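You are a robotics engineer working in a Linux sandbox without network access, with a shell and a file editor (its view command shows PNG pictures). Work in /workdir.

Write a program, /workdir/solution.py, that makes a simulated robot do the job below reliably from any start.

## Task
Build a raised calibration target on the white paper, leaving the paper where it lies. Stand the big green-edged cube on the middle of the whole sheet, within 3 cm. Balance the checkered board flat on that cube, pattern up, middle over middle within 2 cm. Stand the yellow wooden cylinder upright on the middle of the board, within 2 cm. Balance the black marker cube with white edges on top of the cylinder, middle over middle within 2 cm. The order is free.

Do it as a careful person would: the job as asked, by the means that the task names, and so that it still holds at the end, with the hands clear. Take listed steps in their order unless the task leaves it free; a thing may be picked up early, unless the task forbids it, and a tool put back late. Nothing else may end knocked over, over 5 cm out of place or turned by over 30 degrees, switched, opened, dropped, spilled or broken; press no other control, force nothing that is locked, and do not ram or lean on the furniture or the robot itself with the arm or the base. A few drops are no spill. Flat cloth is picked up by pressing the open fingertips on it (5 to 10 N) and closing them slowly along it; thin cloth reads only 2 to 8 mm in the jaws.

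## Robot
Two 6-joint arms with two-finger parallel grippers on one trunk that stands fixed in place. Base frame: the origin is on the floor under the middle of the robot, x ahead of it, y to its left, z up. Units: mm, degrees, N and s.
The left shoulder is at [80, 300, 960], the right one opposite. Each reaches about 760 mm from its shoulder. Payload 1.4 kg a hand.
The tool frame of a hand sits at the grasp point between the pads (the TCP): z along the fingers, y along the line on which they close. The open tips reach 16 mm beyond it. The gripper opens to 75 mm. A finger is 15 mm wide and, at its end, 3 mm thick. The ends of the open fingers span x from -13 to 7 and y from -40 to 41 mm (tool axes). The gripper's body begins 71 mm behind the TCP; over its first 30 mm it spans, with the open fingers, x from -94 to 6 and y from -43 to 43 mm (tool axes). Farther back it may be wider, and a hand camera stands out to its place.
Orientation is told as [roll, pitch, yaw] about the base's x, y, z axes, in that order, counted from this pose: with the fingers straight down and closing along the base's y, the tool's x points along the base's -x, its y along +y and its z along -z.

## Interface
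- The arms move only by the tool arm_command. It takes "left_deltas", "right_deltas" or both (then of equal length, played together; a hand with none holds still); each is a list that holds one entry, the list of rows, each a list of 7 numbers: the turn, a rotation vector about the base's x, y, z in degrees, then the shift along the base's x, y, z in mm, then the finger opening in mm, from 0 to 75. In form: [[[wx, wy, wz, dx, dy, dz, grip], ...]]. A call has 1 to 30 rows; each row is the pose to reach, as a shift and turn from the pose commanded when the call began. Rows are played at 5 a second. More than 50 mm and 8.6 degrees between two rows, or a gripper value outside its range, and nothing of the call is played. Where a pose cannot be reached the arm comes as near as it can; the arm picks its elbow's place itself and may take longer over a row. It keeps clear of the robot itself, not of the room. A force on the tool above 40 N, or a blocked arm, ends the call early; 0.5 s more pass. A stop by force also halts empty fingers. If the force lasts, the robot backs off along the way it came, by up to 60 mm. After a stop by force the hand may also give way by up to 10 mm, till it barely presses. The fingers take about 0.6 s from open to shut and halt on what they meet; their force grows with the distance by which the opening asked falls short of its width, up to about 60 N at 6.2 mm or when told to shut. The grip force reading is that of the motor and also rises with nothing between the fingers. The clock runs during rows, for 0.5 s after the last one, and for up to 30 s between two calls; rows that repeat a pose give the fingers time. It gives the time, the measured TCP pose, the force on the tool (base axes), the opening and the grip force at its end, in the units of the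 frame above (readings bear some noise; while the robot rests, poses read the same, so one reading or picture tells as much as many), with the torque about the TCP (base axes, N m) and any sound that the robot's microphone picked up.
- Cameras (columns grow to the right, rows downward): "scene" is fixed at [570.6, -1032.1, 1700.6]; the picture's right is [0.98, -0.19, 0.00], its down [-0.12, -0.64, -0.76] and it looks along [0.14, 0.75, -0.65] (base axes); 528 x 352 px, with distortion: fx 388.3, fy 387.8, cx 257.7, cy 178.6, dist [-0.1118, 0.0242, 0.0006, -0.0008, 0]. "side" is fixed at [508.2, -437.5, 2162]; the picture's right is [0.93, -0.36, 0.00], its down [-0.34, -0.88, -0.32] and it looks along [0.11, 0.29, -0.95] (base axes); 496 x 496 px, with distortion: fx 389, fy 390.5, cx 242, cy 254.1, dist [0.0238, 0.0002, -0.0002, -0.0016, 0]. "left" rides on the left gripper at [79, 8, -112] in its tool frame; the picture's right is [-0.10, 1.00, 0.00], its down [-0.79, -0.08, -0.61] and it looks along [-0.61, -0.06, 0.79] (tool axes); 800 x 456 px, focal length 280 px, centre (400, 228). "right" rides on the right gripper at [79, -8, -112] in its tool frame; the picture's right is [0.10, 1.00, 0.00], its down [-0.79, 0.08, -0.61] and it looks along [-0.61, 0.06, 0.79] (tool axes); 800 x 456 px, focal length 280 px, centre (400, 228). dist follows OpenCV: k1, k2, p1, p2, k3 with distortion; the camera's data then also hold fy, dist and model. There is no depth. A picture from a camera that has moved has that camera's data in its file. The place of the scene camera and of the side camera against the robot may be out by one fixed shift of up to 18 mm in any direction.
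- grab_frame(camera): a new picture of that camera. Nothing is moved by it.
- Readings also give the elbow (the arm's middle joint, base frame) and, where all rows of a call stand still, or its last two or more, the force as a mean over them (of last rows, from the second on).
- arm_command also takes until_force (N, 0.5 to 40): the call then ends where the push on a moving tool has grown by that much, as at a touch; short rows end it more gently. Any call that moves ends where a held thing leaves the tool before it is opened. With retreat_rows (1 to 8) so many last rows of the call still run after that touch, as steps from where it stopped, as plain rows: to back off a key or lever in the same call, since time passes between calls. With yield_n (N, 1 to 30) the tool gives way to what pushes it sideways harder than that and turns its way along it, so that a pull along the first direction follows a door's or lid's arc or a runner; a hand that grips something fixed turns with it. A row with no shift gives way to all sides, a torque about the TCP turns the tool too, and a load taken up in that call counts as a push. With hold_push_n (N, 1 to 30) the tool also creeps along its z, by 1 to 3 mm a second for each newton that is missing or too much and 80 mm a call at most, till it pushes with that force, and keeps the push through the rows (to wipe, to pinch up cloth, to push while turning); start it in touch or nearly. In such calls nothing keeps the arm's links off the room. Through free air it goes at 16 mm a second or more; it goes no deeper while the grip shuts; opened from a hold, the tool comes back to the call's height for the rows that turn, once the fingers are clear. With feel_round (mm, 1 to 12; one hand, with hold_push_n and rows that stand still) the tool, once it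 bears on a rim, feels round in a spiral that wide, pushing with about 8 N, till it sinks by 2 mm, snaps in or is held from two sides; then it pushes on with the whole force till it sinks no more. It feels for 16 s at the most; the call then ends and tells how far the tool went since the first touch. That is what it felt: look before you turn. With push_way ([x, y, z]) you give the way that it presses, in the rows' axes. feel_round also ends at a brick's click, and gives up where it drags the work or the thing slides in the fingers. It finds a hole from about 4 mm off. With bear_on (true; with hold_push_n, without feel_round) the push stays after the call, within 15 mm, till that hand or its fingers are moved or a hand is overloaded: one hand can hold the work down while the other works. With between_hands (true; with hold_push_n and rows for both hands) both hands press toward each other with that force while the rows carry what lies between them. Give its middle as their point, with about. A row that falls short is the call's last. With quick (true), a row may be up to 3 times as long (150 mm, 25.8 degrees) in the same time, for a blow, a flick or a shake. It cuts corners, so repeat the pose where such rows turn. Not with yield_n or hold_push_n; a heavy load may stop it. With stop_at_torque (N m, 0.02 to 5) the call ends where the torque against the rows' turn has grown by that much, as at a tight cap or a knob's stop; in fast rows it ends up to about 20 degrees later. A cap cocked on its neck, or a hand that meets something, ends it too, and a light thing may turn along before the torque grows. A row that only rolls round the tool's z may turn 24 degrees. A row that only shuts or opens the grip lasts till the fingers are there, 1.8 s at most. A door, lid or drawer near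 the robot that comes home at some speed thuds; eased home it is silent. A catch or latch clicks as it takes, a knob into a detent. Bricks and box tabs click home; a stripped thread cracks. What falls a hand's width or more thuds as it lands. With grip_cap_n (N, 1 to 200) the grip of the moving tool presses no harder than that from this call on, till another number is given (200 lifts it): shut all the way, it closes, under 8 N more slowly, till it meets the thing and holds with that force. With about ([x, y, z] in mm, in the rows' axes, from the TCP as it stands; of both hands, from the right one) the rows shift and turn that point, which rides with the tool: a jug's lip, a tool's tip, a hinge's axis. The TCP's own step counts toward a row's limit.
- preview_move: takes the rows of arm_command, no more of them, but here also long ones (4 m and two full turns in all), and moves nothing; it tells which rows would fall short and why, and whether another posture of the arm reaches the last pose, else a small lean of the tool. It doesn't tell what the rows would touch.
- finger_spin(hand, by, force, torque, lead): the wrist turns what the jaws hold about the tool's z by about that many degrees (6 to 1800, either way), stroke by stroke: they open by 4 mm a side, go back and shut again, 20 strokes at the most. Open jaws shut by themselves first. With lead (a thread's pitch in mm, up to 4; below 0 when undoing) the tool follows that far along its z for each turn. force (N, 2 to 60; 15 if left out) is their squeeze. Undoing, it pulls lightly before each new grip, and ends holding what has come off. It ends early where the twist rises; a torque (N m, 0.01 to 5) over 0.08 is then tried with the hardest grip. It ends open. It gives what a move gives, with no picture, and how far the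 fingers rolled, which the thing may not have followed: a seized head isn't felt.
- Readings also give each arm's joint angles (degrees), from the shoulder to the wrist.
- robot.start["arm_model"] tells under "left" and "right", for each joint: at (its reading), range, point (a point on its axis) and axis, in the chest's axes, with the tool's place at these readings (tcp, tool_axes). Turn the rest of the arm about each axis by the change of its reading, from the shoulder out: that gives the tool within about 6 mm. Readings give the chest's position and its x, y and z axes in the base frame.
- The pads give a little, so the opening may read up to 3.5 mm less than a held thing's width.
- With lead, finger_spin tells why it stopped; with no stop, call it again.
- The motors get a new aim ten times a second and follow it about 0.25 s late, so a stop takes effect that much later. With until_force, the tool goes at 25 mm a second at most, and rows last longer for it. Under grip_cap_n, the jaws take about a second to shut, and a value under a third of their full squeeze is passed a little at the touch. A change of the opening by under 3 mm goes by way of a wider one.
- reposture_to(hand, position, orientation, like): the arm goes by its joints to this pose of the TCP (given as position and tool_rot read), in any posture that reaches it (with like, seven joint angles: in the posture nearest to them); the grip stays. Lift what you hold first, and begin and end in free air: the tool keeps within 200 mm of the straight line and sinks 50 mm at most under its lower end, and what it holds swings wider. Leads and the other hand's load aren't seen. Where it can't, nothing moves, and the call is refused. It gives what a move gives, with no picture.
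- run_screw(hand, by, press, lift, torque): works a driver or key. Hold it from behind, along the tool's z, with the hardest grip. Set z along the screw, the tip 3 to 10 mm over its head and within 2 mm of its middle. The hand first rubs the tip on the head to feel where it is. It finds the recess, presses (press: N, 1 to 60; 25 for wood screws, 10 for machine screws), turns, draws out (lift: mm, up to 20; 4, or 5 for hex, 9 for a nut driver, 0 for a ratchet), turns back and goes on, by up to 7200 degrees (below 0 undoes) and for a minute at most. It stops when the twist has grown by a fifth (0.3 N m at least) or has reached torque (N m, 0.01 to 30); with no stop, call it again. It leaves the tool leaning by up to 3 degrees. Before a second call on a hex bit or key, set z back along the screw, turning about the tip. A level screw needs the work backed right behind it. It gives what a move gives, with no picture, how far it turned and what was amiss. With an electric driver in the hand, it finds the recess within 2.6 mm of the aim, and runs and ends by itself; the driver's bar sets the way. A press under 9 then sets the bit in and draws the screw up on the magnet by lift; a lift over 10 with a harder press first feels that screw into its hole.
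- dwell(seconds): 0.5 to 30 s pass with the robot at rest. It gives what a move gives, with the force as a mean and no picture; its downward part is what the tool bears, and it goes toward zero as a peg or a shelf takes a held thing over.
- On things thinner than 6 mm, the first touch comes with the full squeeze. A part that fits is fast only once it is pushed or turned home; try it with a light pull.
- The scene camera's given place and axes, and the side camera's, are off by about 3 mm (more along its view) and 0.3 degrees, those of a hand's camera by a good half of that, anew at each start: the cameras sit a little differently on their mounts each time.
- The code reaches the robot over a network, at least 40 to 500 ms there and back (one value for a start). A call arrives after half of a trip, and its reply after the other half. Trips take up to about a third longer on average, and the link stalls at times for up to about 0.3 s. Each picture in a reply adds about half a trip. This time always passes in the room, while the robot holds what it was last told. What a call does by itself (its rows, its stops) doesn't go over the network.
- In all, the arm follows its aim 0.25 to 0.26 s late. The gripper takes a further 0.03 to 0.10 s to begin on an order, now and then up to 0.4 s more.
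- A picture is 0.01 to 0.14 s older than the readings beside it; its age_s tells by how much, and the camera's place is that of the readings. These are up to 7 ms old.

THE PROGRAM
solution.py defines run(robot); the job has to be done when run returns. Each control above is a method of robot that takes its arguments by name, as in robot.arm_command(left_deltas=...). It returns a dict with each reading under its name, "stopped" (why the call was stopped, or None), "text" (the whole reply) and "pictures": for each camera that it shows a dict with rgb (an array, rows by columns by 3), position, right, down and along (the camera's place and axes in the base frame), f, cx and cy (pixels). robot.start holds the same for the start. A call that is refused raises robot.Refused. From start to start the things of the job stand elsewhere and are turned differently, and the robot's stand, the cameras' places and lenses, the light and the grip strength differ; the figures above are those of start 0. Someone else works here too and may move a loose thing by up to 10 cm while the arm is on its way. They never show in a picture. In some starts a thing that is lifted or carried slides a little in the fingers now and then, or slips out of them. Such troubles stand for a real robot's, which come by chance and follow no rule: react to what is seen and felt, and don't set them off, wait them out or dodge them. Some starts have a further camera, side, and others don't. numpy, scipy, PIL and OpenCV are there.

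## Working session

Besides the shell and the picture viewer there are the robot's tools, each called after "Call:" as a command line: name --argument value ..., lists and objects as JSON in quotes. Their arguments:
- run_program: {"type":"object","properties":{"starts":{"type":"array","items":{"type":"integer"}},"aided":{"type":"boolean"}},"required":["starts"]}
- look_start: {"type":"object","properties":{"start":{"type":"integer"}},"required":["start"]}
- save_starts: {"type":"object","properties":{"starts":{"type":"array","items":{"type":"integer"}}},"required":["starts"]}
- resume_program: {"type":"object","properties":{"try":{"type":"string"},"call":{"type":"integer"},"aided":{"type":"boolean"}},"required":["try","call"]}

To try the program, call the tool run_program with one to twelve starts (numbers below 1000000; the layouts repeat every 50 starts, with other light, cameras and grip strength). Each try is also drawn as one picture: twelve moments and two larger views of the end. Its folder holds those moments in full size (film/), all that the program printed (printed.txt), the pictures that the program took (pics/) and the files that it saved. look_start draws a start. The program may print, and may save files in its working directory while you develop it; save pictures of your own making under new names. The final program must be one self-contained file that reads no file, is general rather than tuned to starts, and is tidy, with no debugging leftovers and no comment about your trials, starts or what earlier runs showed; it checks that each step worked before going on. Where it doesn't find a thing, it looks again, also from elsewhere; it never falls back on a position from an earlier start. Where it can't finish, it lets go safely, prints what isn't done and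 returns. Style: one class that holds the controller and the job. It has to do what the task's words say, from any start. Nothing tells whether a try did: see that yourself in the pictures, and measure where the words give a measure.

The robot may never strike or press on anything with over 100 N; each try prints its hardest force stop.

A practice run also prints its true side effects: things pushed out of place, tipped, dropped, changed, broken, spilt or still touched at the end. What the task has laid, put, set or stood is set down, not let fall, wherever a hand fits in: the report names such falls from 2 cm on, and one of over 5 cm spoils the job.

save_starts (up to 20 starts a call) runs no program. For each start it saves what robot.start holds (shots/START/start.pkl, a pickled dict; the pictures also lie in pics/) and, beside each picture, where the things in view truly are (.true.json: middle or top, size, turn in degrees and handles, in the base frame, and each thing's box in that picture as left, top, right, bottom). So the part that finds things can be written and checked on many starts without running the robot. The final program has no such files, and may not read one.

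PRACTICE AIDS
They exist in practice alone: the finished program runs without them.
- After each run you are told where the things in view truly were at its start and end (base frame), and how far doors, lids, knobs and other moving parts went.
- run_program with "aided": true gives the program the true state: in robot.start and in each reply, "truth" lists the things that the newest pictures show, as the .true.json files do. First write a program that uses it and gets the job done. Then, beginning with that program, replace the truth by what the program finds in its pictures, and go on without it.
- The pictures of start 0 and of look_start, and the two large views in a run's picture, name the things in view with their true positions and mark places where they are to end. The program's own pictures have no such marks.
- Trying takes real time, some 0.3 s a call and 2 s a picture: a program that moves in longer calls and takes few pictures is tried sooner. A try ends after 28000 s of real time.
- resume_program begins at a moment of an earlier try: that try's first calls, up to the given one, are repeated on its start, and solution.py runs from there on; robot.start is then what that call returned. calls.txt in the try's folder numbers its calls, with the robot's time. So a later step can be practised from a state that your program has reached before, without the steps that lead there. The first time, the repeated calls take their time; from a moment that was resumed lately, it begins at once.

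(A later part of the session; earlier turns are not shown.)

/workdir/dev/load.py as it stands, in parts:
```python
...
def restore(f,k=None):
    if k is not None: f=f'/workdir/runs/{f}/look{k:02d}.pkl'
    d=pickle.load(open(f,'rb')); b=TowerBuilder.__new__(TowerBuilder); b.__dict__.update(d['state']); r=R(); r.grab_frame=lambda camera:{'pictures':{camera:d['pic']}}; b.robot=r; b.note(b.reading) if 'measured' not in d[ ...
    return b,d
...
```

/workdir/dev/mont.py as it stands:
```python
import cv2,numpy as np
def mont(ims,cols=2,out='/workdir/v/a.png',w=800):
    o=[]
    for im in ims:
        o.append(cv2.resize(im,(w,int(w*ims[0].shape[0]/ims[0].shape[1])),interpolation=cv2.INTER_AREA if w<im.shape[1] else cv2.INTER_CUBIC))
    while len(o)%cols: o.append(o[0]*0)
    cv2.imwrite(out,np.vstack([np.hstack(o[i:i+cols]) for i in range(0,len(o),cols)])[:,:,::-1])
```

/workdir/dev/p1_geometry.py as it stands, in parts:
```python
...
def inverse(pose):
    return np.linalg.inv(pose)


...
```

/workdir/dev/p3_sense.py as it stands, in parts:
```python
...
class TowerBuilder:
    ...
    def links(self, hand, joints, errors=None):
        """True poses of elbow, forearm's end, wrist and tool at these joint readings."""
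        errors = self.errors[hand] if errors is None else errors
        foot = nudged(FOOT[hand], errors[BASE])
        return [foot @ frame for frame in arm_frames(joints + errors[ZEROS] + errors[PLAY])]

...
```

```bash
cd /workdir; grep -n "PLAN\|FALSE\|Setback" runs/048_start611/log.txt | cut -c1-170 | head -30; grep -n -A34 -m1 "FALSE" runs/048_start611/log.txt | cut -c1-200; echo; grep -n "PLAN\|FALSE\|Setback" runs/048_start623/log.txt | cut -c1-170 | head -50
```

```text
23:[24 56s] PLAN green direct left ease 1.06 pitch 48 heading -65 offsets [inf inf inf inf] grip [0. 0. 3.]
44:[44 99s] PLAN board pull right ease 1.04 pitch 45 heading 0 offsets [1.3 inf inf inf] grip 
71:[70 163s] PLAN board pull right ease 1.04 pitch 9 heading 0 offsets [1.9 inf inf inf] grip 
86:[84 186s] PLAN board direct left ease 0.98 pitch 82 heading -90 offsets [1.7 inf inf inf] grip [-59. -39.   0.]
113:[111 252s] PLAN cylinder direct right ease 1.04 pitch 64 heading 63 offsets [2.  1.9 inf inf] grip [ 0.  0. 20.]
130:[127 290s] FALSE 26.0
142:[136 310s] PLAN cylinder direct left ease 1.04 pitch 63 heading -64 offsets [1.8 1.6 inf inf] grip [0. 0. 8.]
165:[158 365s] FALSE 26.0
176:[166 386s] PLAN cylinder direct left ease 1.04 pitch 64 heading -7 offsets [1.6 1.4 inf inf] grip [0. 0. 8.]
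192:[181 419s] FALSE 26.0
205:[191 446s] PLAN cylinder direct left ease 1.04 pitch 64 heading 7 offsets [1.6 1.8 inf inf] grip [0. 0. 8.]
220:[205 475s] FALSE 26.0
232:[214 500s] PLAN cylinder direct left ease 1.04 pitch 64 heading 0 offsets [1.6 1.2 inf inf] grip [0. 0. 8.]
248:[229 530s] FALSE 26.0
260:[238 554s] PLAN cylinder direct left ease 1.04 pitch 63 heading -64 offsets [1.8 0.9 inf inf] grip [0. 0. 8.]
276:[253 587s] FALSE 26.0
288:[262 611s] PLAN cylinder direct left ease 1.04 pitch 63 heading -63 offsets [1.9 1.3 inf inf] grip [0. 0. 8.]
303:[276 642s] FALSE 26.0
315:[285 666s] PLAN cylinder direct left ease 1.04 pitch 64 heading -15 offsets [2.  1.7 inf inf] grip [0. 0. 8.]
333:[302 701s] FALSE 26.0
345:[311 726s] PLAN cylinder direct left ease 1.04 pitch 63 heading 0 offsets [2.1 1.5 inf inf] grip [0. 0. 8.]
361:[326 757s] FALSE 26.0
373:[335 781s] PLAN cylinder direct left ease 1.04 pitch 64 heading -15 offsets [2.3 0.8 inf inf] grip [0. 0. 8.]
388:[349 809s] FALSE 26.0
400:[358 833s] PLAN cylinder direct left ease 1.04 pitch 64 heading -15 offsets [2.4 0.7 inf inf] grip [0. 0. 8.]
418:[375 871s] FALSE 26.0
430:[384 894s] PLAN cylinder direct left ease 1.04 pitch 63 heading -16 offsets [2.6 0.3 inf inf] grip [0. 0. 8.]
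445:[398 924s] FALSE 26.0
457:[407 947s] PLAN cylinder direct left ease 1.04 pitch 60 heading -8 offsets [2.7 0.3 inf inf] grip [0. 0. 8.]
473:[422 978s] FALSE 26.0
130:[127 290s] FALSE 26.0
131-[128 293s]    glide r miss [-0.8 -0.7  0.2 -0.1  0.  -0.1] F [-1. -0. -2.] w 34.6 at [ 618.   18. 1018.] el 59
132-[128 293s] FEEL start
133-[129 296s]    glide r miss [-0.1  0.  -0.3 -0.  -0.  -0.1] F [6. 3. 1.] w 34.6 at [ 617.   17. 1011.] el 60
134-[130 298s]    glide r miss [ 0.6  0.7  1.9  0.2 -0.2 -0. ] F [4. 2. 1.] w 34.6 at [ 617.   17. 1004.] el 62
135-[131 300s]    glide r miss [-1.5 -0.2 -4.9 -0.3  0.4  0. ] F [-0. -0. -1.] w 34.6 at [618.  18. 999.] el 64
136-[132 303s]    glide r miss [ 2.4  1.   4.4  0.6 -0.9 -0.1] F [-1. -1.  2.] w 34.6 at [616.  18. 987.] el 65
137-[132 303s] FEEL end [  1.4   1.5 -26.8   0.5  -0.8  -0.2]
138-[133 304s]    unload r miss [-0.5  1.   1.4  0.  -0.1  0. ] F [4. 2. 2.] w 34.6 at [619.  19. 992.] el 65
139-[134 307s]    fingers r 75.0 75.1 0.1 [-0.3 -0.4 -1.7 -0.   0.1  0.1]
140-[135 310s]    glide r miss [-0.   0.6 -0.6 -0.3  0.3 -0.2] F [6. 3. 2.] w 75.1 at [ 571.   -9. 1017.] el 82
141-[136 310s] look41 r  boa[-10.7  -1.    0.4] cyl[-10.3   0.4 -17.6]
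142-[136 310s] PLAN cylinder direct left ease 1.04 pitch 63 heading -64 offsets [1.8 1.6 inf inf] grip [0. 0. 8.]
143-[137 316s]    travel r miss [ 0.1 -0.1 -1.1 -0.   0.  -0.2] F [ 3. -2.  2.] w 75.1 at [ 296. -507. 1033.] el 105
144-[138 317s]    fingers l 75.0 74.5 0.1 [ 0.1 -0.1  0.   0.   0.   0.1]
145-[139 322s]    travel l miss [ 0.5  0.1  1.6 -0.  -0.5  0. ] F [-7.  1. -3.] w 74.5 at [ 604.   60. 1045.] el 52
146-[140 322s] look42 l  boa[-10.4  -0.9   0.4] cyl[-11.1  -0.5 -17.5]
147-[141 326s]    glide l miss [ 0.1 -0.9 -5.5  0.   0.5 -0. ] F [0. 1. 1.] w 74.5 at [603.  59. 985.] el 68
148-[142 328s]    glide l miss [ 1.8  1.7  3.3  0.1 -0.2  0. ] F [-2.  1. -3.] w 74.5 at [603.  59. 985.] el 66
149-[143 330s]    glide l miss [-0.8 -0.2 -1.8  0.3  0.1 -0.1] F [ 7. -1.  1.] w 74.5 at [603.  59. 985.] el 67
150-[144 330s] look43 l  pap[-11.8   0.3   0.7] boa[-10.7  -0.8   0.3] gre[-11.5  -0.9   0.4] cyl[-11.4  -0.4 -17.5]
151-[145 334s]    glide l miss [ 3.8 -0.9  1.4 -0.1 -0.6  0. ] F [-8.  3. -0.] w 74.5 at [623.  19. 964.] el 57
152-[146 336s]    glide l miss [-4.5 -1.  -4.2  0.2  1.3 -0.1] F [ 7. -2.  0.] w 74.5 at [623.  19. 964.] el 59
153-[147 338s]    glide l miss [ 0.9  0.6  4.8 -0.1 -0.4 -0. ] F [-7.  2. -1.] w 74.5 at [623.  19. 964.] el 58
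154-[148 340s]    glide l miss [ 0.3  0.1 -4.3  0.   0.1 -0. ] F [-7.  2. -1.] w 74.5 at [623.  19. 964.] el 59
155-[149 340s] look44 l  pap[-11.8   0.4   0.7] gre[-11.5  -0.7   0.4] cyl[-11.4  -0.5 -17.5]
156-[150 344s]    fingers l 0 34.3 51.8 [ 0.1  0.  -0.3  0.1 -0.   0.2]
157-[151 346s]    glide l miss [ 0.7 -0.   5.7 -0.2 -0.6 -0. ] F [-4.  1. -3.] w 34.3 at [622.  18. 989.] el 52
158-[152 349s]    travel l miss [-0.1  0.3 -2.7  0.1  0.3  0. ] F [ 7. -2.  0.] w 34.3 at [ 622.   19. 1008.] el 64
159-[153 349s] look45 l  boa[-11.   -0.7   0.4]t0/1 blu[-11.   -1.2  -0.2] grip[0. 0. 0. 0. 0. 0.]
160-[154 358s]    travel r miss [-1.6  0.1  0.8  0.1  0.6 -0.1] F [-0. -1.  0.] w 75.1 at [ 430.  -80. 1143.] el 65
161-[155 358s] look46 r  pap[-11.8   0.2   0.7] boa[-11.1  -0.5   0.4]t0/1 grip[0. 0. 0. 0. 0. 0.] edge 368.4
162-[156 363s]    glide l miss [-0.3  0.5 -5.   0.1  0.3  0.1] F [ 6. -2. -1.] w 34.3 at [621.  19. 988.] el 69
163-[157 365s]    glide l miss [-0.9  0.4 -1.9  0.1  0.3 -0. ] F [-1. -0. -3.] w 34.3 at [621.  19. 988.] el 69
164-[158 365s] look47 l  boa[-11.2  -0.5   0.4]t0/1 cyl[-9.6 -1.4  0.1] grip[-17.8  -0.2  -6.7   0.    1.   -0.1]

23:[24 55s] PLAN green direct left ease 1.06 pitch 51 heading -56 offsets [inf inf inf inf] grip [0. 0. 3.]
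43:[43 97s] PLAN board pull right ease 1.04 pitch 15 heading 0 offsets [0.7 inf inf inf] grip 
50:[49 111s] PLAN board pull right ease 1.04 pitch 12 heading 0 offsets [0.7 inf inf inf] grip 
65:[63 138s] PLAN board direct left ease 0.87 pitch 69 heading -60 offsets [0.6 inf inf inf] grip [-59. -39.   0.]
91:[90 203s] PLAN cylinder direct right ease 1.04 pitch 64 heading 63 offsets [1.7 2.8 inf inf] grip [ 0.  0. 20.]
104:[102 231s] Setback the right hand stopped in row 11 (right hand): the held thing left the tool; the commanded pose is now the measured one
109:[106 242s] PLAN cylinder relay right ease 0.63 pitch 50 heading 40 offsets [1.  1.8 inf inf] grip [ 5.1  0.  18.1]
127:[124 287s] FALSE 26.0
139:[133 308s] PLAN cylinder direct right ease 1.04 pitch 64 heading -47 offsets [1.  1.7 inf inf] grip [ 0.  0. 20.]
153:[146 342s] FALSE 26.0
165:[155 364s] PLAN cylinder direct left ease 1.04 pitch 63 heading 8 offsets [1.1 1.2 inf inf] grip [0. 0. 8.]
184:[173 409s] FALSE 26.0
195:[181 432s] PLAN cylinder direct left ease 1.05 pitch 72 heading 15 offsets [1.1 1.6 inf inf] grip [0. 0. 8.]
218:[203 482s] FALSE 26.0
230:[212 506s] PLAN cylinder direct right ease 1.05 pitch 72 heading 24 offsets [1.1 1.6 inf inf] grip [0. 0. 8.]
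251:[232 559s] FALSE 26.0
262:[240 577s] PLAN cylinder direct right ease 1.05 pitch 76 heading 47 offsets [1.1 1.4 inf inf] grip [0. 0. 8.]
280:[257 620s] FALSE 26.0
293:[267 643s] PLAN cylinder direct right ease 1.05 pitch 72 heading 47 offsets [1.2 0.9 inf inf] grip [0. 0. 8.]
307:[280 671s] PLAN cylinder direct left ease 1.09 pitch 72 heading -63 offsets [1.3 1.2 inf inf] grip [ 0.  0. 20.]
326:[298 713s] FALSE 26.0
339:[308 740s] PLAN cylinder direct right ease 1.05 pitch 72 heading 55 offsets [1.3 1.2 inf inf] grip [0. 0. 8.]
359:[327 790s] FALSE 26.0
370:[335 813s] PLAN cylinder direct left ease 1.05 pitch 79 heading -80 offsets [1.5 1.3 inf inf] grip [0. 0. 8.]
392:[356 870s] FALSE 26.0
404:[365 891s] PLAN cylinder direct right ease 1.04 pitch 68 heading 48 offsets [1.6 1.5 inf inf] grip [0. 0. 8.]
421:[381 930s] FALSE 26.0
433:[390 955s] PLAN cylinder direct right ease 1.09 pitch 76 heading 48 offsets [1.6 2.1 inf inf] grip [ 0.  0. 20.]
452:[408 995s] FALSE 26.0
466:[419 1021s] PLAN cylinder direct right ease 1.09 pitch 71 heading 47 offsets [1.7 1.7 inf inf] grip [ 0.  0. 20.]
486:[438 1064s] FALSE 26.0
498:[447 1088s] PLAN cylinder direct left ease 1.09 pitch 71 heading -56 offsets [1.7 1.9 inf inf] grip [ 0.  0. 20.]
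518:[466 1138s] FALSE 26.0
531:[476 1164s] PLAN cylinder direct right ease 1.09 pitch 75 heading 47 offsets [1.7 2.1 inf inf] grip [ 0.  0. 20.]
550:[494 1208s] FALSE 26.0
561:[502 1230s] PLAN cylinder direct left ease 1.07 pitch 60 heading -15 offsets [1.8 2.1 inf inf] grip [ 0.  0. 20.]
577:[517 1265s] FALSE 26.0
590:[527 1292s] PLAN cylinder direct left ease 1.09 pitch 79 heading -7 offsets [1.8 3.  inf inf] grip [ 0.  0. 20.]
606:[542 1325s] FALSE 26.0
619:[552 1352s] PLAN cylinder direct left ease 1.09 pitch 76 heading 0 offsets [1.8 2.7 inf inf] grip [ 0.  0. 20.]
637:[569 1394s] FALSE 26.0
648:[577 1416s] PLAN cylinder direct right ease 1.04 pitch 63 heading 15 offsets [1.9 2.8 inf inf] grip [0. 0. 8.]
668:[596 1468s] FALSE 26.0
680:[605 1489s] PLAN cylinder direct left ease 1.09 pitch 71 heading 0 offsets [ 2.  2. inf inf] grip [ 0.  0. 20.]
701:[625 1534s] FALSE 26.0
713:[634 1558s] PLAN cylinder direct left ease 1.05 pitch 76 heading -23 offsets [2.  2.6 inf inf] grip [0. 0. 8.]
731:[651 1599s] FALSE 26.0
742:[659 1620s] PLAN cylinder direct left ease 1.04 pitch 64 heading -7 offsets [2.1 2.7 inf inf] grip [0. 0. 8.]
763:[679 1673s] FALSE 26.0
774:[687 1694s] PLAN cylinder direct right ease 1.05 pitch 71 heading 0 offsets [2.2 3.3 inf inf] grip [0. 0. 8.]
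```

```bash
cd /workdir; sed -n 183,260p runs/048_start607/log.txt | cut -c1-190 | grep -v "glide\|travel" | head -60; grep -n "FALSE\|Setback\|TROUBLE" runs/048_start607/log.txt | cut -c1-150 | head -30; echo; grep -H "left the tool\|left the fingers\|not in the fingers" runs/*/log.txt runs/04[23]*/printed.txt | grep Setback | cut -c1-150
```

```text
[176 356s]    unload l miss [ 0.5  0.3 -0.5  0.  -0.  -0.4] F [-10.   2.  -3.] w 34.7 at [713. 121. 998.] el 56
[177 358s]    fingers l 75.0 75.0 0.0 [-0.1 -0.3  0.5  0.  -0.   0.1]
[179 361s] look50 l  boa[-11.3  -0.2   0.3] cyl[ -9.4  -0.9 -17.6] blu[-10.8  -3.   -0.3]
[179 361s] PLAN cylinder direct left ease 1.04 pitch 67 heading -16 offsets [9.  2.5 inf inf] grip [0. 0. 8.]
[180 363s]    fingers l 75.0 75.0 0.1 [-0.4  0.3  0.2 -0.   0.   0. ]
[182 364s] look51 l  boa[-11.4  -0.6   0.3] cyl[ -9.2  -1.5 -17.5] blu[-10.9  -2.8  -0.3]
[186 372s] look52 l  pap[-11.5  -1.    0.6] gre[-11.3  -1.1   0.3] cyl[ -9.5  -1.5 -17.5] blu[-10.8  -2.8  -0.3]
[190 380s] look53 l  pap[-11.4  -1.1   0.5] gre[-11.1  -1.1   0.2] cyl[ -9.9  -1.4 -17.3] blu[-10.8  -2.9  -0.3]
[191 384s]    fingers l 0 34.4 59.5 [-1.   0.9  0.5  0.   0.   0.3]
[194 388s] look54 l  boa[-11.4  -0.4   0.2] cyl[-8.4 -1.   0.4] blu[-10.8  -2.9  -0.3] grip[-16.8   0.1  -4.9  -0.1   0.1   0.1]
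[196 391s] look55 l  pap[-11.3  -1.1   0.5] gre[-11.1  -1.1   0.2] cyl[-9.5 -1.2  0.5] blu[-10.8  -2.9  -0.3] grip[ 0.  -0.  -0.  -0.   0.1  0. ]
[196 391s] FALSE 26.0
[199 400s] FEEL start
[202 407s] FEEL end [  6.4  -2.6 -22.4  -0.4  -1.5  -0.2]
[203 408s]    unload l miss [ 0.4  0.8  1.   0.2 -0.1 -0.1] F [-3.  1.  0.] w 34.4 at [719. 118. 960.] el 58
[204 412s]    fingers l 75.0 75.1 0.0 [-0.1 -0.3 -0.2  0.   0.1  0. ]
[206 415s] look56 l  pap[-11.4  -1.4   0.5] gre[-11.   -1.3   0.2] cyl[-10.5  -1.8 -17.7] blu[-10.9  -3.2  -0.3]
[206 415s] PLAN cylinder direct left ease 1.05 pitch 75 heading 0 offsets [8.9 1.7 inf inf] grip [0. 0. 8.]
[207 417s]    fingers l 75.0 75.1 0.0 [-0.5  0.6  0.1 -0.   0.   0. ]
[209 419s] look57 l  boa[-12.1  -2.3   0.2] cyl[-10.4  -2.3 -17.7]
[211 422s] look58 l  pap[-11.4  -1.3   0.5] gre[-11.   -1.3   0.2]
[216 431s] look59 l  pap[-11.4  -1.3   0.5] gre[-11.   -1.3   0.2]
[217 434s]    fingers l 0 34.5 59.7 [-0.5  0.9 -0.5  0.1  0.1  0.1]
[220 438s] look60 l  boa[-11.9  -1.8   0.3] cyl[-9.7 -2.6  0.3]t12/14 grip[  0.2   0.2  -3.8  -0.1 -11.1   0.4]
[223 444s] look61 l  boa[-11.9  -1.9   0.3] cyl[-10.3  -2.8  -0.1]t0/1 grip[ 0.1  0.  -0.1 -0.   0.   0. ]
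[223 444s] FALSE 26.0
[225 450s] FEEL start
[226 453s] FEEL end [ 2.3 -1.1  0.1 -0.2 -0.7  0. ]
[227 454s]    unload l miss [ 0.1  0.3 -0.2  0.2  0.1 -0.2] F [-8.  2. -3.] w 34.2 at [719. 118. 993.] el 39
[228 457s]    fingers l 75.0 74.9 0.1 [-0.3 -0.1 -0.3 -0.   0.1 -0.1]
[230 460s] look62 l  boa[-12.9  -1.4   0.3] cyl[-8.9 -3.2  0.4]t89/90 blu[-11.   -3.2  -0.3]
[230 460s] PLAN cylinder relay left ease 0.79 pitch 82 heading -3 offsets [8.9 4.2 inf inf] grip [ 0.  0. 20.]
[231 463s]    fingers l 75.0 74.9 0.0 [-0.8  0.2  0.4 -0.   0.  -0. ]
[233 465s] look63 l  boa[-12.5  -1.6   0.3] cyl[-8.7 -3.3  0.4]t89/90
[236 470s] look64 l  pap[-12.4  -0.3   0.6] gre[-10.4  -1.6   0.9]
[240 478s] look65 l  pap[-12.3  -0.3   0.6] gre[-10.4  -2.2   0.8]
[241 481s]    fingers l 0 34.5 59.9 [-0.7  1.   0.2  0.  -0.   0.2]
[245 492s] look66 l  pap[-12.3  -0.4   0.6] gre[-10.8  -1.3   0.8] mar[-11.8  -1.5   0.1] cyl[-11.3  -1.1  -0.9]t0/179 grip[-1.3  0.1 -0.1 -0.3 -0.3 -0. ]
146:[144 284s] TROUBLE stopped in row 16 (right hand): the held thing left the tool; the commanded pose is now the measured one 17 []
147:[144 284s] Setback the right hand stopped in row 16 (right hand): the held thing left the tool; the commanded pose is now the measured one
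173:[168 337s] FALSE 26.0
205:[196 391s] FALSE 26.0
236:[223 444s] FALSE 26.0
263:[247 495s] FALSE 26.0
292:[272 546s] FALSE 26.0
323:[299 600s] FALSE 26.0
359:[331 675s] FALSE 26.0
397:[365 744s] FALSE 26.0
430:[394 808s] FALSE 26.0
459:[419 860s] FALSE 26.0
491:[447 917s] FALSE 26.0
523:[475 973s] FALSE 26.0
557:[505 1039s] FALSE 26.0
586:[530 1093s] FALSE 26.0
623:[563 1163s] FALSE 26.0
659:[595 1234s] FALSE 26.0
691:[623 1295s] FALSE 26.0
725:[653 1364s] FALSE 26.0
767:[691 1432s] Setback no way to take the cylinder
773:[695 1445s] Setback no way to take the cylinder
778:[698 1456s] Setback no way to take the cylinder
783:[701 1467s] Setback no way to take the cylinder
788:[704 1478s] Setback no way to take the cylinder
793:[707 1488s] Setback no way to take the cylinder
798:[710 1499s] Setback no way to take the cylinder
803:[713 1509s] Setback no way to take the cylinder
808:[716 1520s] Setback no way to take the cylinder
813:[719 1530s] Setback no way to take the cylinder

runs/025_start108/log.txt:[224 467s] Setback the right hand stopped in row 10 (right hand): the held thing left the tool; the commanded pose is now th
runs/048_start607/log.txt:[144 284s] Setback the right hand stopped in row 16 (right hand): the held thing left the tool; the commanded pose is now th
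runs/048_start623/log.txt:[102 231s] Setback the right hand stopped in row 11 (right hand): the held thing left the tool; the commanded pose is now th
runs/043_start527/printed.txt:Setback: the left hand stopped in row 10 (left hand): the held thing left the tool; the commanded pose is now the measur
```

View /workdir/runs/048_start607/film.png

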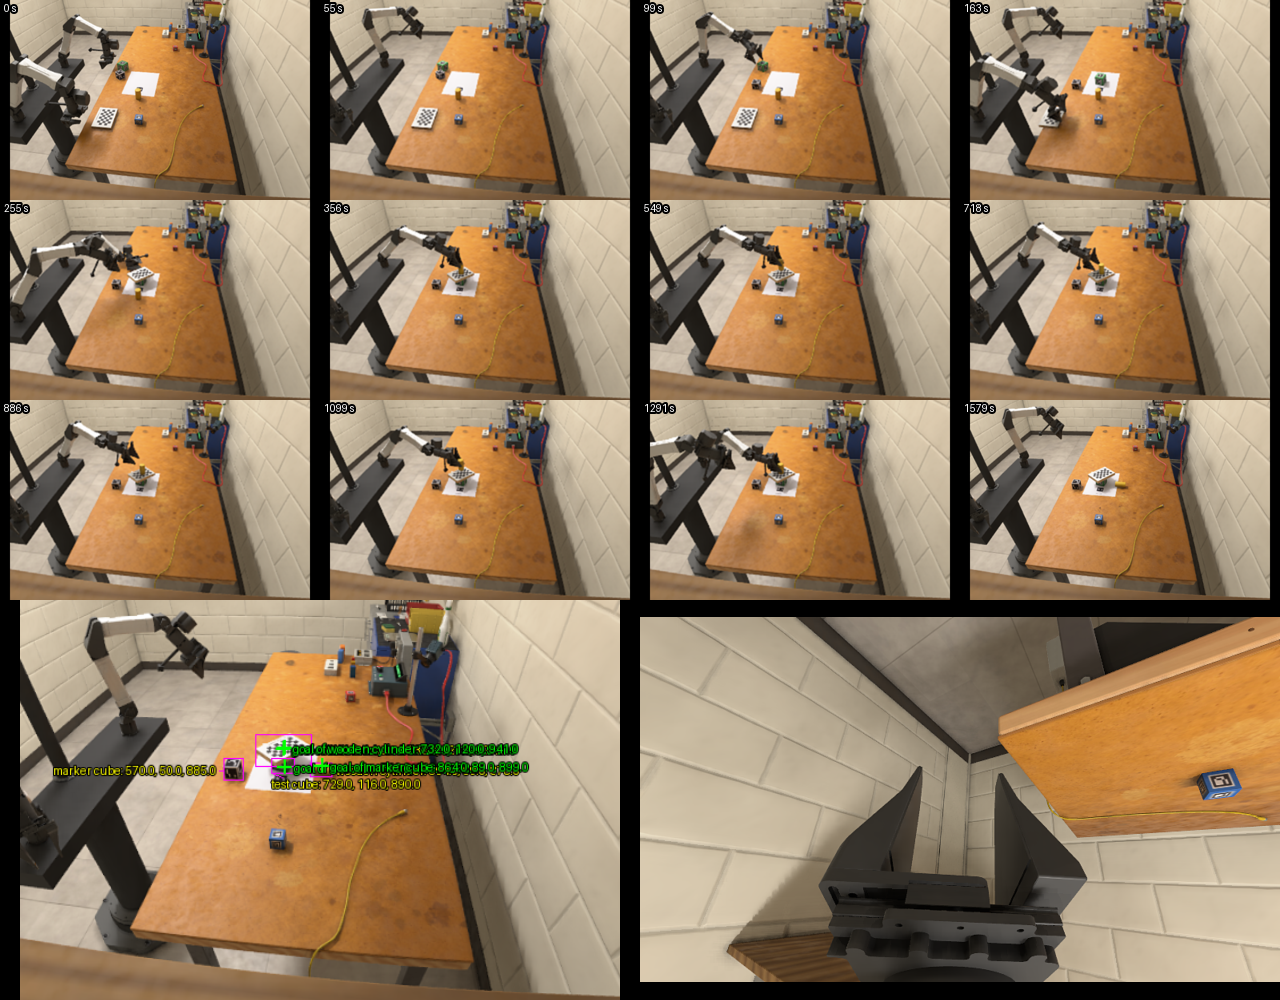

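```bash
cd /workdir/dev; grep -n -B6 -A7 "Setback" ../runs/025_start108/log.txt | cut -c1-170; cat > c20.py <<'E'
exec(open('load.py').read())
for r,k,n in (('048_start607',44,144),('048_start623',34,102)):
    b,d=restore(r,k); print(r,'assumed',b.things['cylinder'][:3,3],'truth',d['truth']['cylinder'])
    print('  gauge',b.things['paper'][:3,3]-d['truth']['paper']['centre'])
    for m in pickle.load(open(f'/workdir/runs/{r}/moves.pkl','rb')):
        if m['n']==n:
            T=b.links(m['hand'],m['path'])[-1]@inverse(m['held'][1]); print(T[::4,:3,3]); print('stop',(b.links(m['hand'],m['q'])[-1]@inverse(m['held'][1]))[:3,3])
b,d=restore('048_start607',62); print(b.things['cylinder'][:3,3],d['truth']['cylinder'])
E
python c20.py
```

```text
89-[88 177s] look28 l 
90-[89 179s]    fingers l 0 17.6 57.9
91-[90 182s]    glide l miss [ 0.8  1.8 -5.3  0.5  0.3  0. ] F [ 0. -1. -2.] w 17.6 at [ 356. -249.  914.] el 105
92-[91 187s] DROP board 0.63 [ 587.8 -108.6  990.6]
93-[92 189s]    fingers l 75 74.6 0.0
94-[93 191s]    fingers l 0 0.2 44.8
95:[93 191s] Setback test drop
96-[94 192s]    fingers l 50.0 50.0 0.0
97-[96 200s]    travel l miss [ 1.6 -0.4  1.1  0.1 -0.2  0. ] F [ 2.  0. -0.] w 50.0 at [ 301.  512. 1033.] el 104
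98-[97 204s]    travel r miss [ 0.1  0.1 -2.5 -0.1  0.4  0.1] F [-5. -3. -2.] w 74.9 at [ 524. -107.  978.] el 63
99-[98 204s] look29 r  pap[-2.9  6.2  0.6] boa[-2.9  5.8  1. ] gre[-1.9  6.9  0.2] mar[-2.5  5.1 -0.1] blu[ 1.3  5.2 -0.1]
100-[98 204s] PLAN board pull right ease 1.04 pitch 52 heading 3 offsets [3.8 inf inf inf] grip 
101-[99 206s]    fingers r 75.0 74.9 0.0
102-[100 209s]    travel r miss [ 2.2  1.3  2.3  0.2 -0.5  0.1] F [2. 1. 2.] w 74.9 at [ 667. -104.  959.] el 44
--
209-[204 425s] look61 r  pap[-5.4  6.2  0.7] cyl[-3.7  5.7 -0.1]
210-[205 428s]    fingers r 0 34.4 57.8
211-[206 430s]    glide r miss [-0.9 -0.7 -2.3 -0.   0.2 -0.1] F [-0.  0. -2.] w 34.4 at [ 712. -161.  943.] el 51
212-[207 433s] DROP cylinder 0.40 [ 688.5 -109.  1008.6]
213-[208 434s]    fingers r 75 74.7 0.0
214-[209 436s]    fingers r 0 0.0 41.4
215:[209 436s] Setback test drop
216-[210 438s]    fingers r 50.0 49.9 0.0
217-[211 443s]    travel r miss [-1.  -0.2  0.6  0.3 -0.3 -0.1] F [ 2. -2.  2.] w 49.9 at [ 307. -507. 1035.] el 105
218-[212 447s]    travel r miss [-2.3 -1.9 -1.7 -0.   0.7  0. ] F [-7. -1. -2.] w 49.9 at [ 576. -169. 1025.] el 50
219-[213 447s] look62 r  pap[-5.3  6.2  0.7] boa[-5.8  5.1  0.7] gre[-4.5  5.7  0.6] mar[-4.3  4.6  0. ] cyl[-2.6  7.2 -0. ]
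220-[213 447s] PLAN cylinder direct right ease 1.04 pitch 64 heading 47 offsets [1.  1.8 inf inf] grip [ 0.  0. 20.]
221-[214 449s]    fingers r 75.0 75.2 0.1
222-[215 452s]    travel r miss [-0.7  0.2 -1.8  0.1  0.5 -0.1] F [-0.  0.  2.] w 75.2 at [ 657. -144.  997.] el 58
--
226-[219 459s]    glide r miss [-0.9 -1.7 -2.7 -0.1  0.3  0. ] F [-8. -2. -0.] w 75.2 at [ 687. -111.  915.] el 55
227-[220 461s]    glide r miss [ 1.6  0.9  1.1  0.  -0.1 -0.2] F [-5. -1. -0.] w 75.2 at [ 687. -111.  915.] el 54
228-[221 461s] look65 r  gre[-4.7  5.6  0.6] cyl[-2.9  7.   0. ]
229-[222 463s]    fingers r 0 34.4 56.9
230-[224 467s] RESTATE right dt 0.8 moved [ 0.1 -0.4  0.   0.   0.   0. ] dev [-0.1  0.4  0.   0.  -0.   0. ] None
231-[224 467s] TROUBLE stopped in row 10 (right hand): the held thing left the tool; the commanded pose is now the measured one 10 []
232:[224 467s] Setback the right hand stopped in row 10 (right hand): the held thing left the tool; the commanded pose is now the measured one
233-[225 469s]    fingers r 50.0 50.1 0.2
234-[226 471s]    glide r miss [-1.3  0.7 -2.5  0.   0.2 -0.1] F [4. 1. 0.] w 50.1 at [ 655. -152.  982.] el 66
235-[227 476s]    travel r miss [-1.9 -0.2 -0.8  0.   0.1 -0.2] F [ 2. -1.  1.] w 50.1 at [ 307. -508. 1036.] el 105
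236-[228 480s]    travel r miss [-2.1 -1.2 -2.9 -0.4  0.4 -0. ] F [-1. -2.  0.] w 50.1 at [ 567. -141. 1025.] el 56
237-[229 480s] look66 r  pap[-5.3  6.   0.8] boa[-5.7  5.1  0.6] gre[-4.7  5.6  0.6] cyl[-2.7  6.2 -0. ] blu[-2.2  4.3 -0.1]
238-[229 480s] PLAN cylinder direct right ease 1.04 pitch 64 heading 32 offsets [0.8 2.  inf inf] grip [ 0.  0. 20.]
239-[230 482s]    fingers r 75.0 75.1 0.1
048_start607 assumed [559.  -85.6 895. ] truth {'name': 'wooden cylinder', 'centre': [617.0, -67.0, 895.0], 'size': [36.0, 36.0, 70.0], 'yaw': -25.0, 'tilt': 0, 'foot_top_z': [860.0, 930.0]}
  gauge [-11.3  -1.1   0.6]
[[727.  -56.1 931.9]
 [718.2 -54.9 934.1]
 [708.1 -54.4 936. ]
 [696.8 -54.5 937.3]
 [684.5 -55.2 938.1]
 [671.1 -56.7 938.4]
 [656.6 -58.8 938.1]
 [641.3 -61.6 937.3]
 [625.  -65.2 935.8]
 [607.9 -69.5 933.8]
 [590.1 -74.5 931.1]
 [571.6 -80.2 927.9]]
stop [559.  -85.6 927.1]
048_start623 assumed [647.3 -97.2 896.2] truth {'name': 'wooden cylinder', 'centre': [680.0, -105.0, 878.0], 'size': [36.0, 36.0, 70.0], 'yaw': -37.0, 'tilt': 90, 'foot_top_z': [853.0, 903.0]}
  gauge [-0.9  2.6  0.7]
[[ 626.6 -250.7  923.1]
 [ 629.7 -238.   931.6]
 [ 635.4 -212.1  931.6]
 [ 640.2 -185.5  931.6]
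 [ 644.  -157.9  939.7]
 [ 645.9 -140.1  961.3]
 [ 646.8 -126.4  977.9]
 [ 647.1 -114.7  992. ]
 [ 647.3  -99.9 1003.7]
 [ 646.6  -74.7 1010.1]
 [ 644.9  -54.3 1010.5]
 [ 642.4  -33.6 1009.9]
 [ 638.8  -12.8 1008.8]
 [ 634.1    8.  1008.6]
 [ 629.9   23.6 1006.1]]
stop [ 647.3  -97.2 1004.1]
[715.8 119.4 973.4] {'name': 'wooden cylinder', 'centre': [774.0, 119.0, 956.0], 'size': [36.0, 36.0, 70.0], 'yaw': -94.0, 'tilt': 90, 'foot_top_z': [932.0, 980.0]}
```

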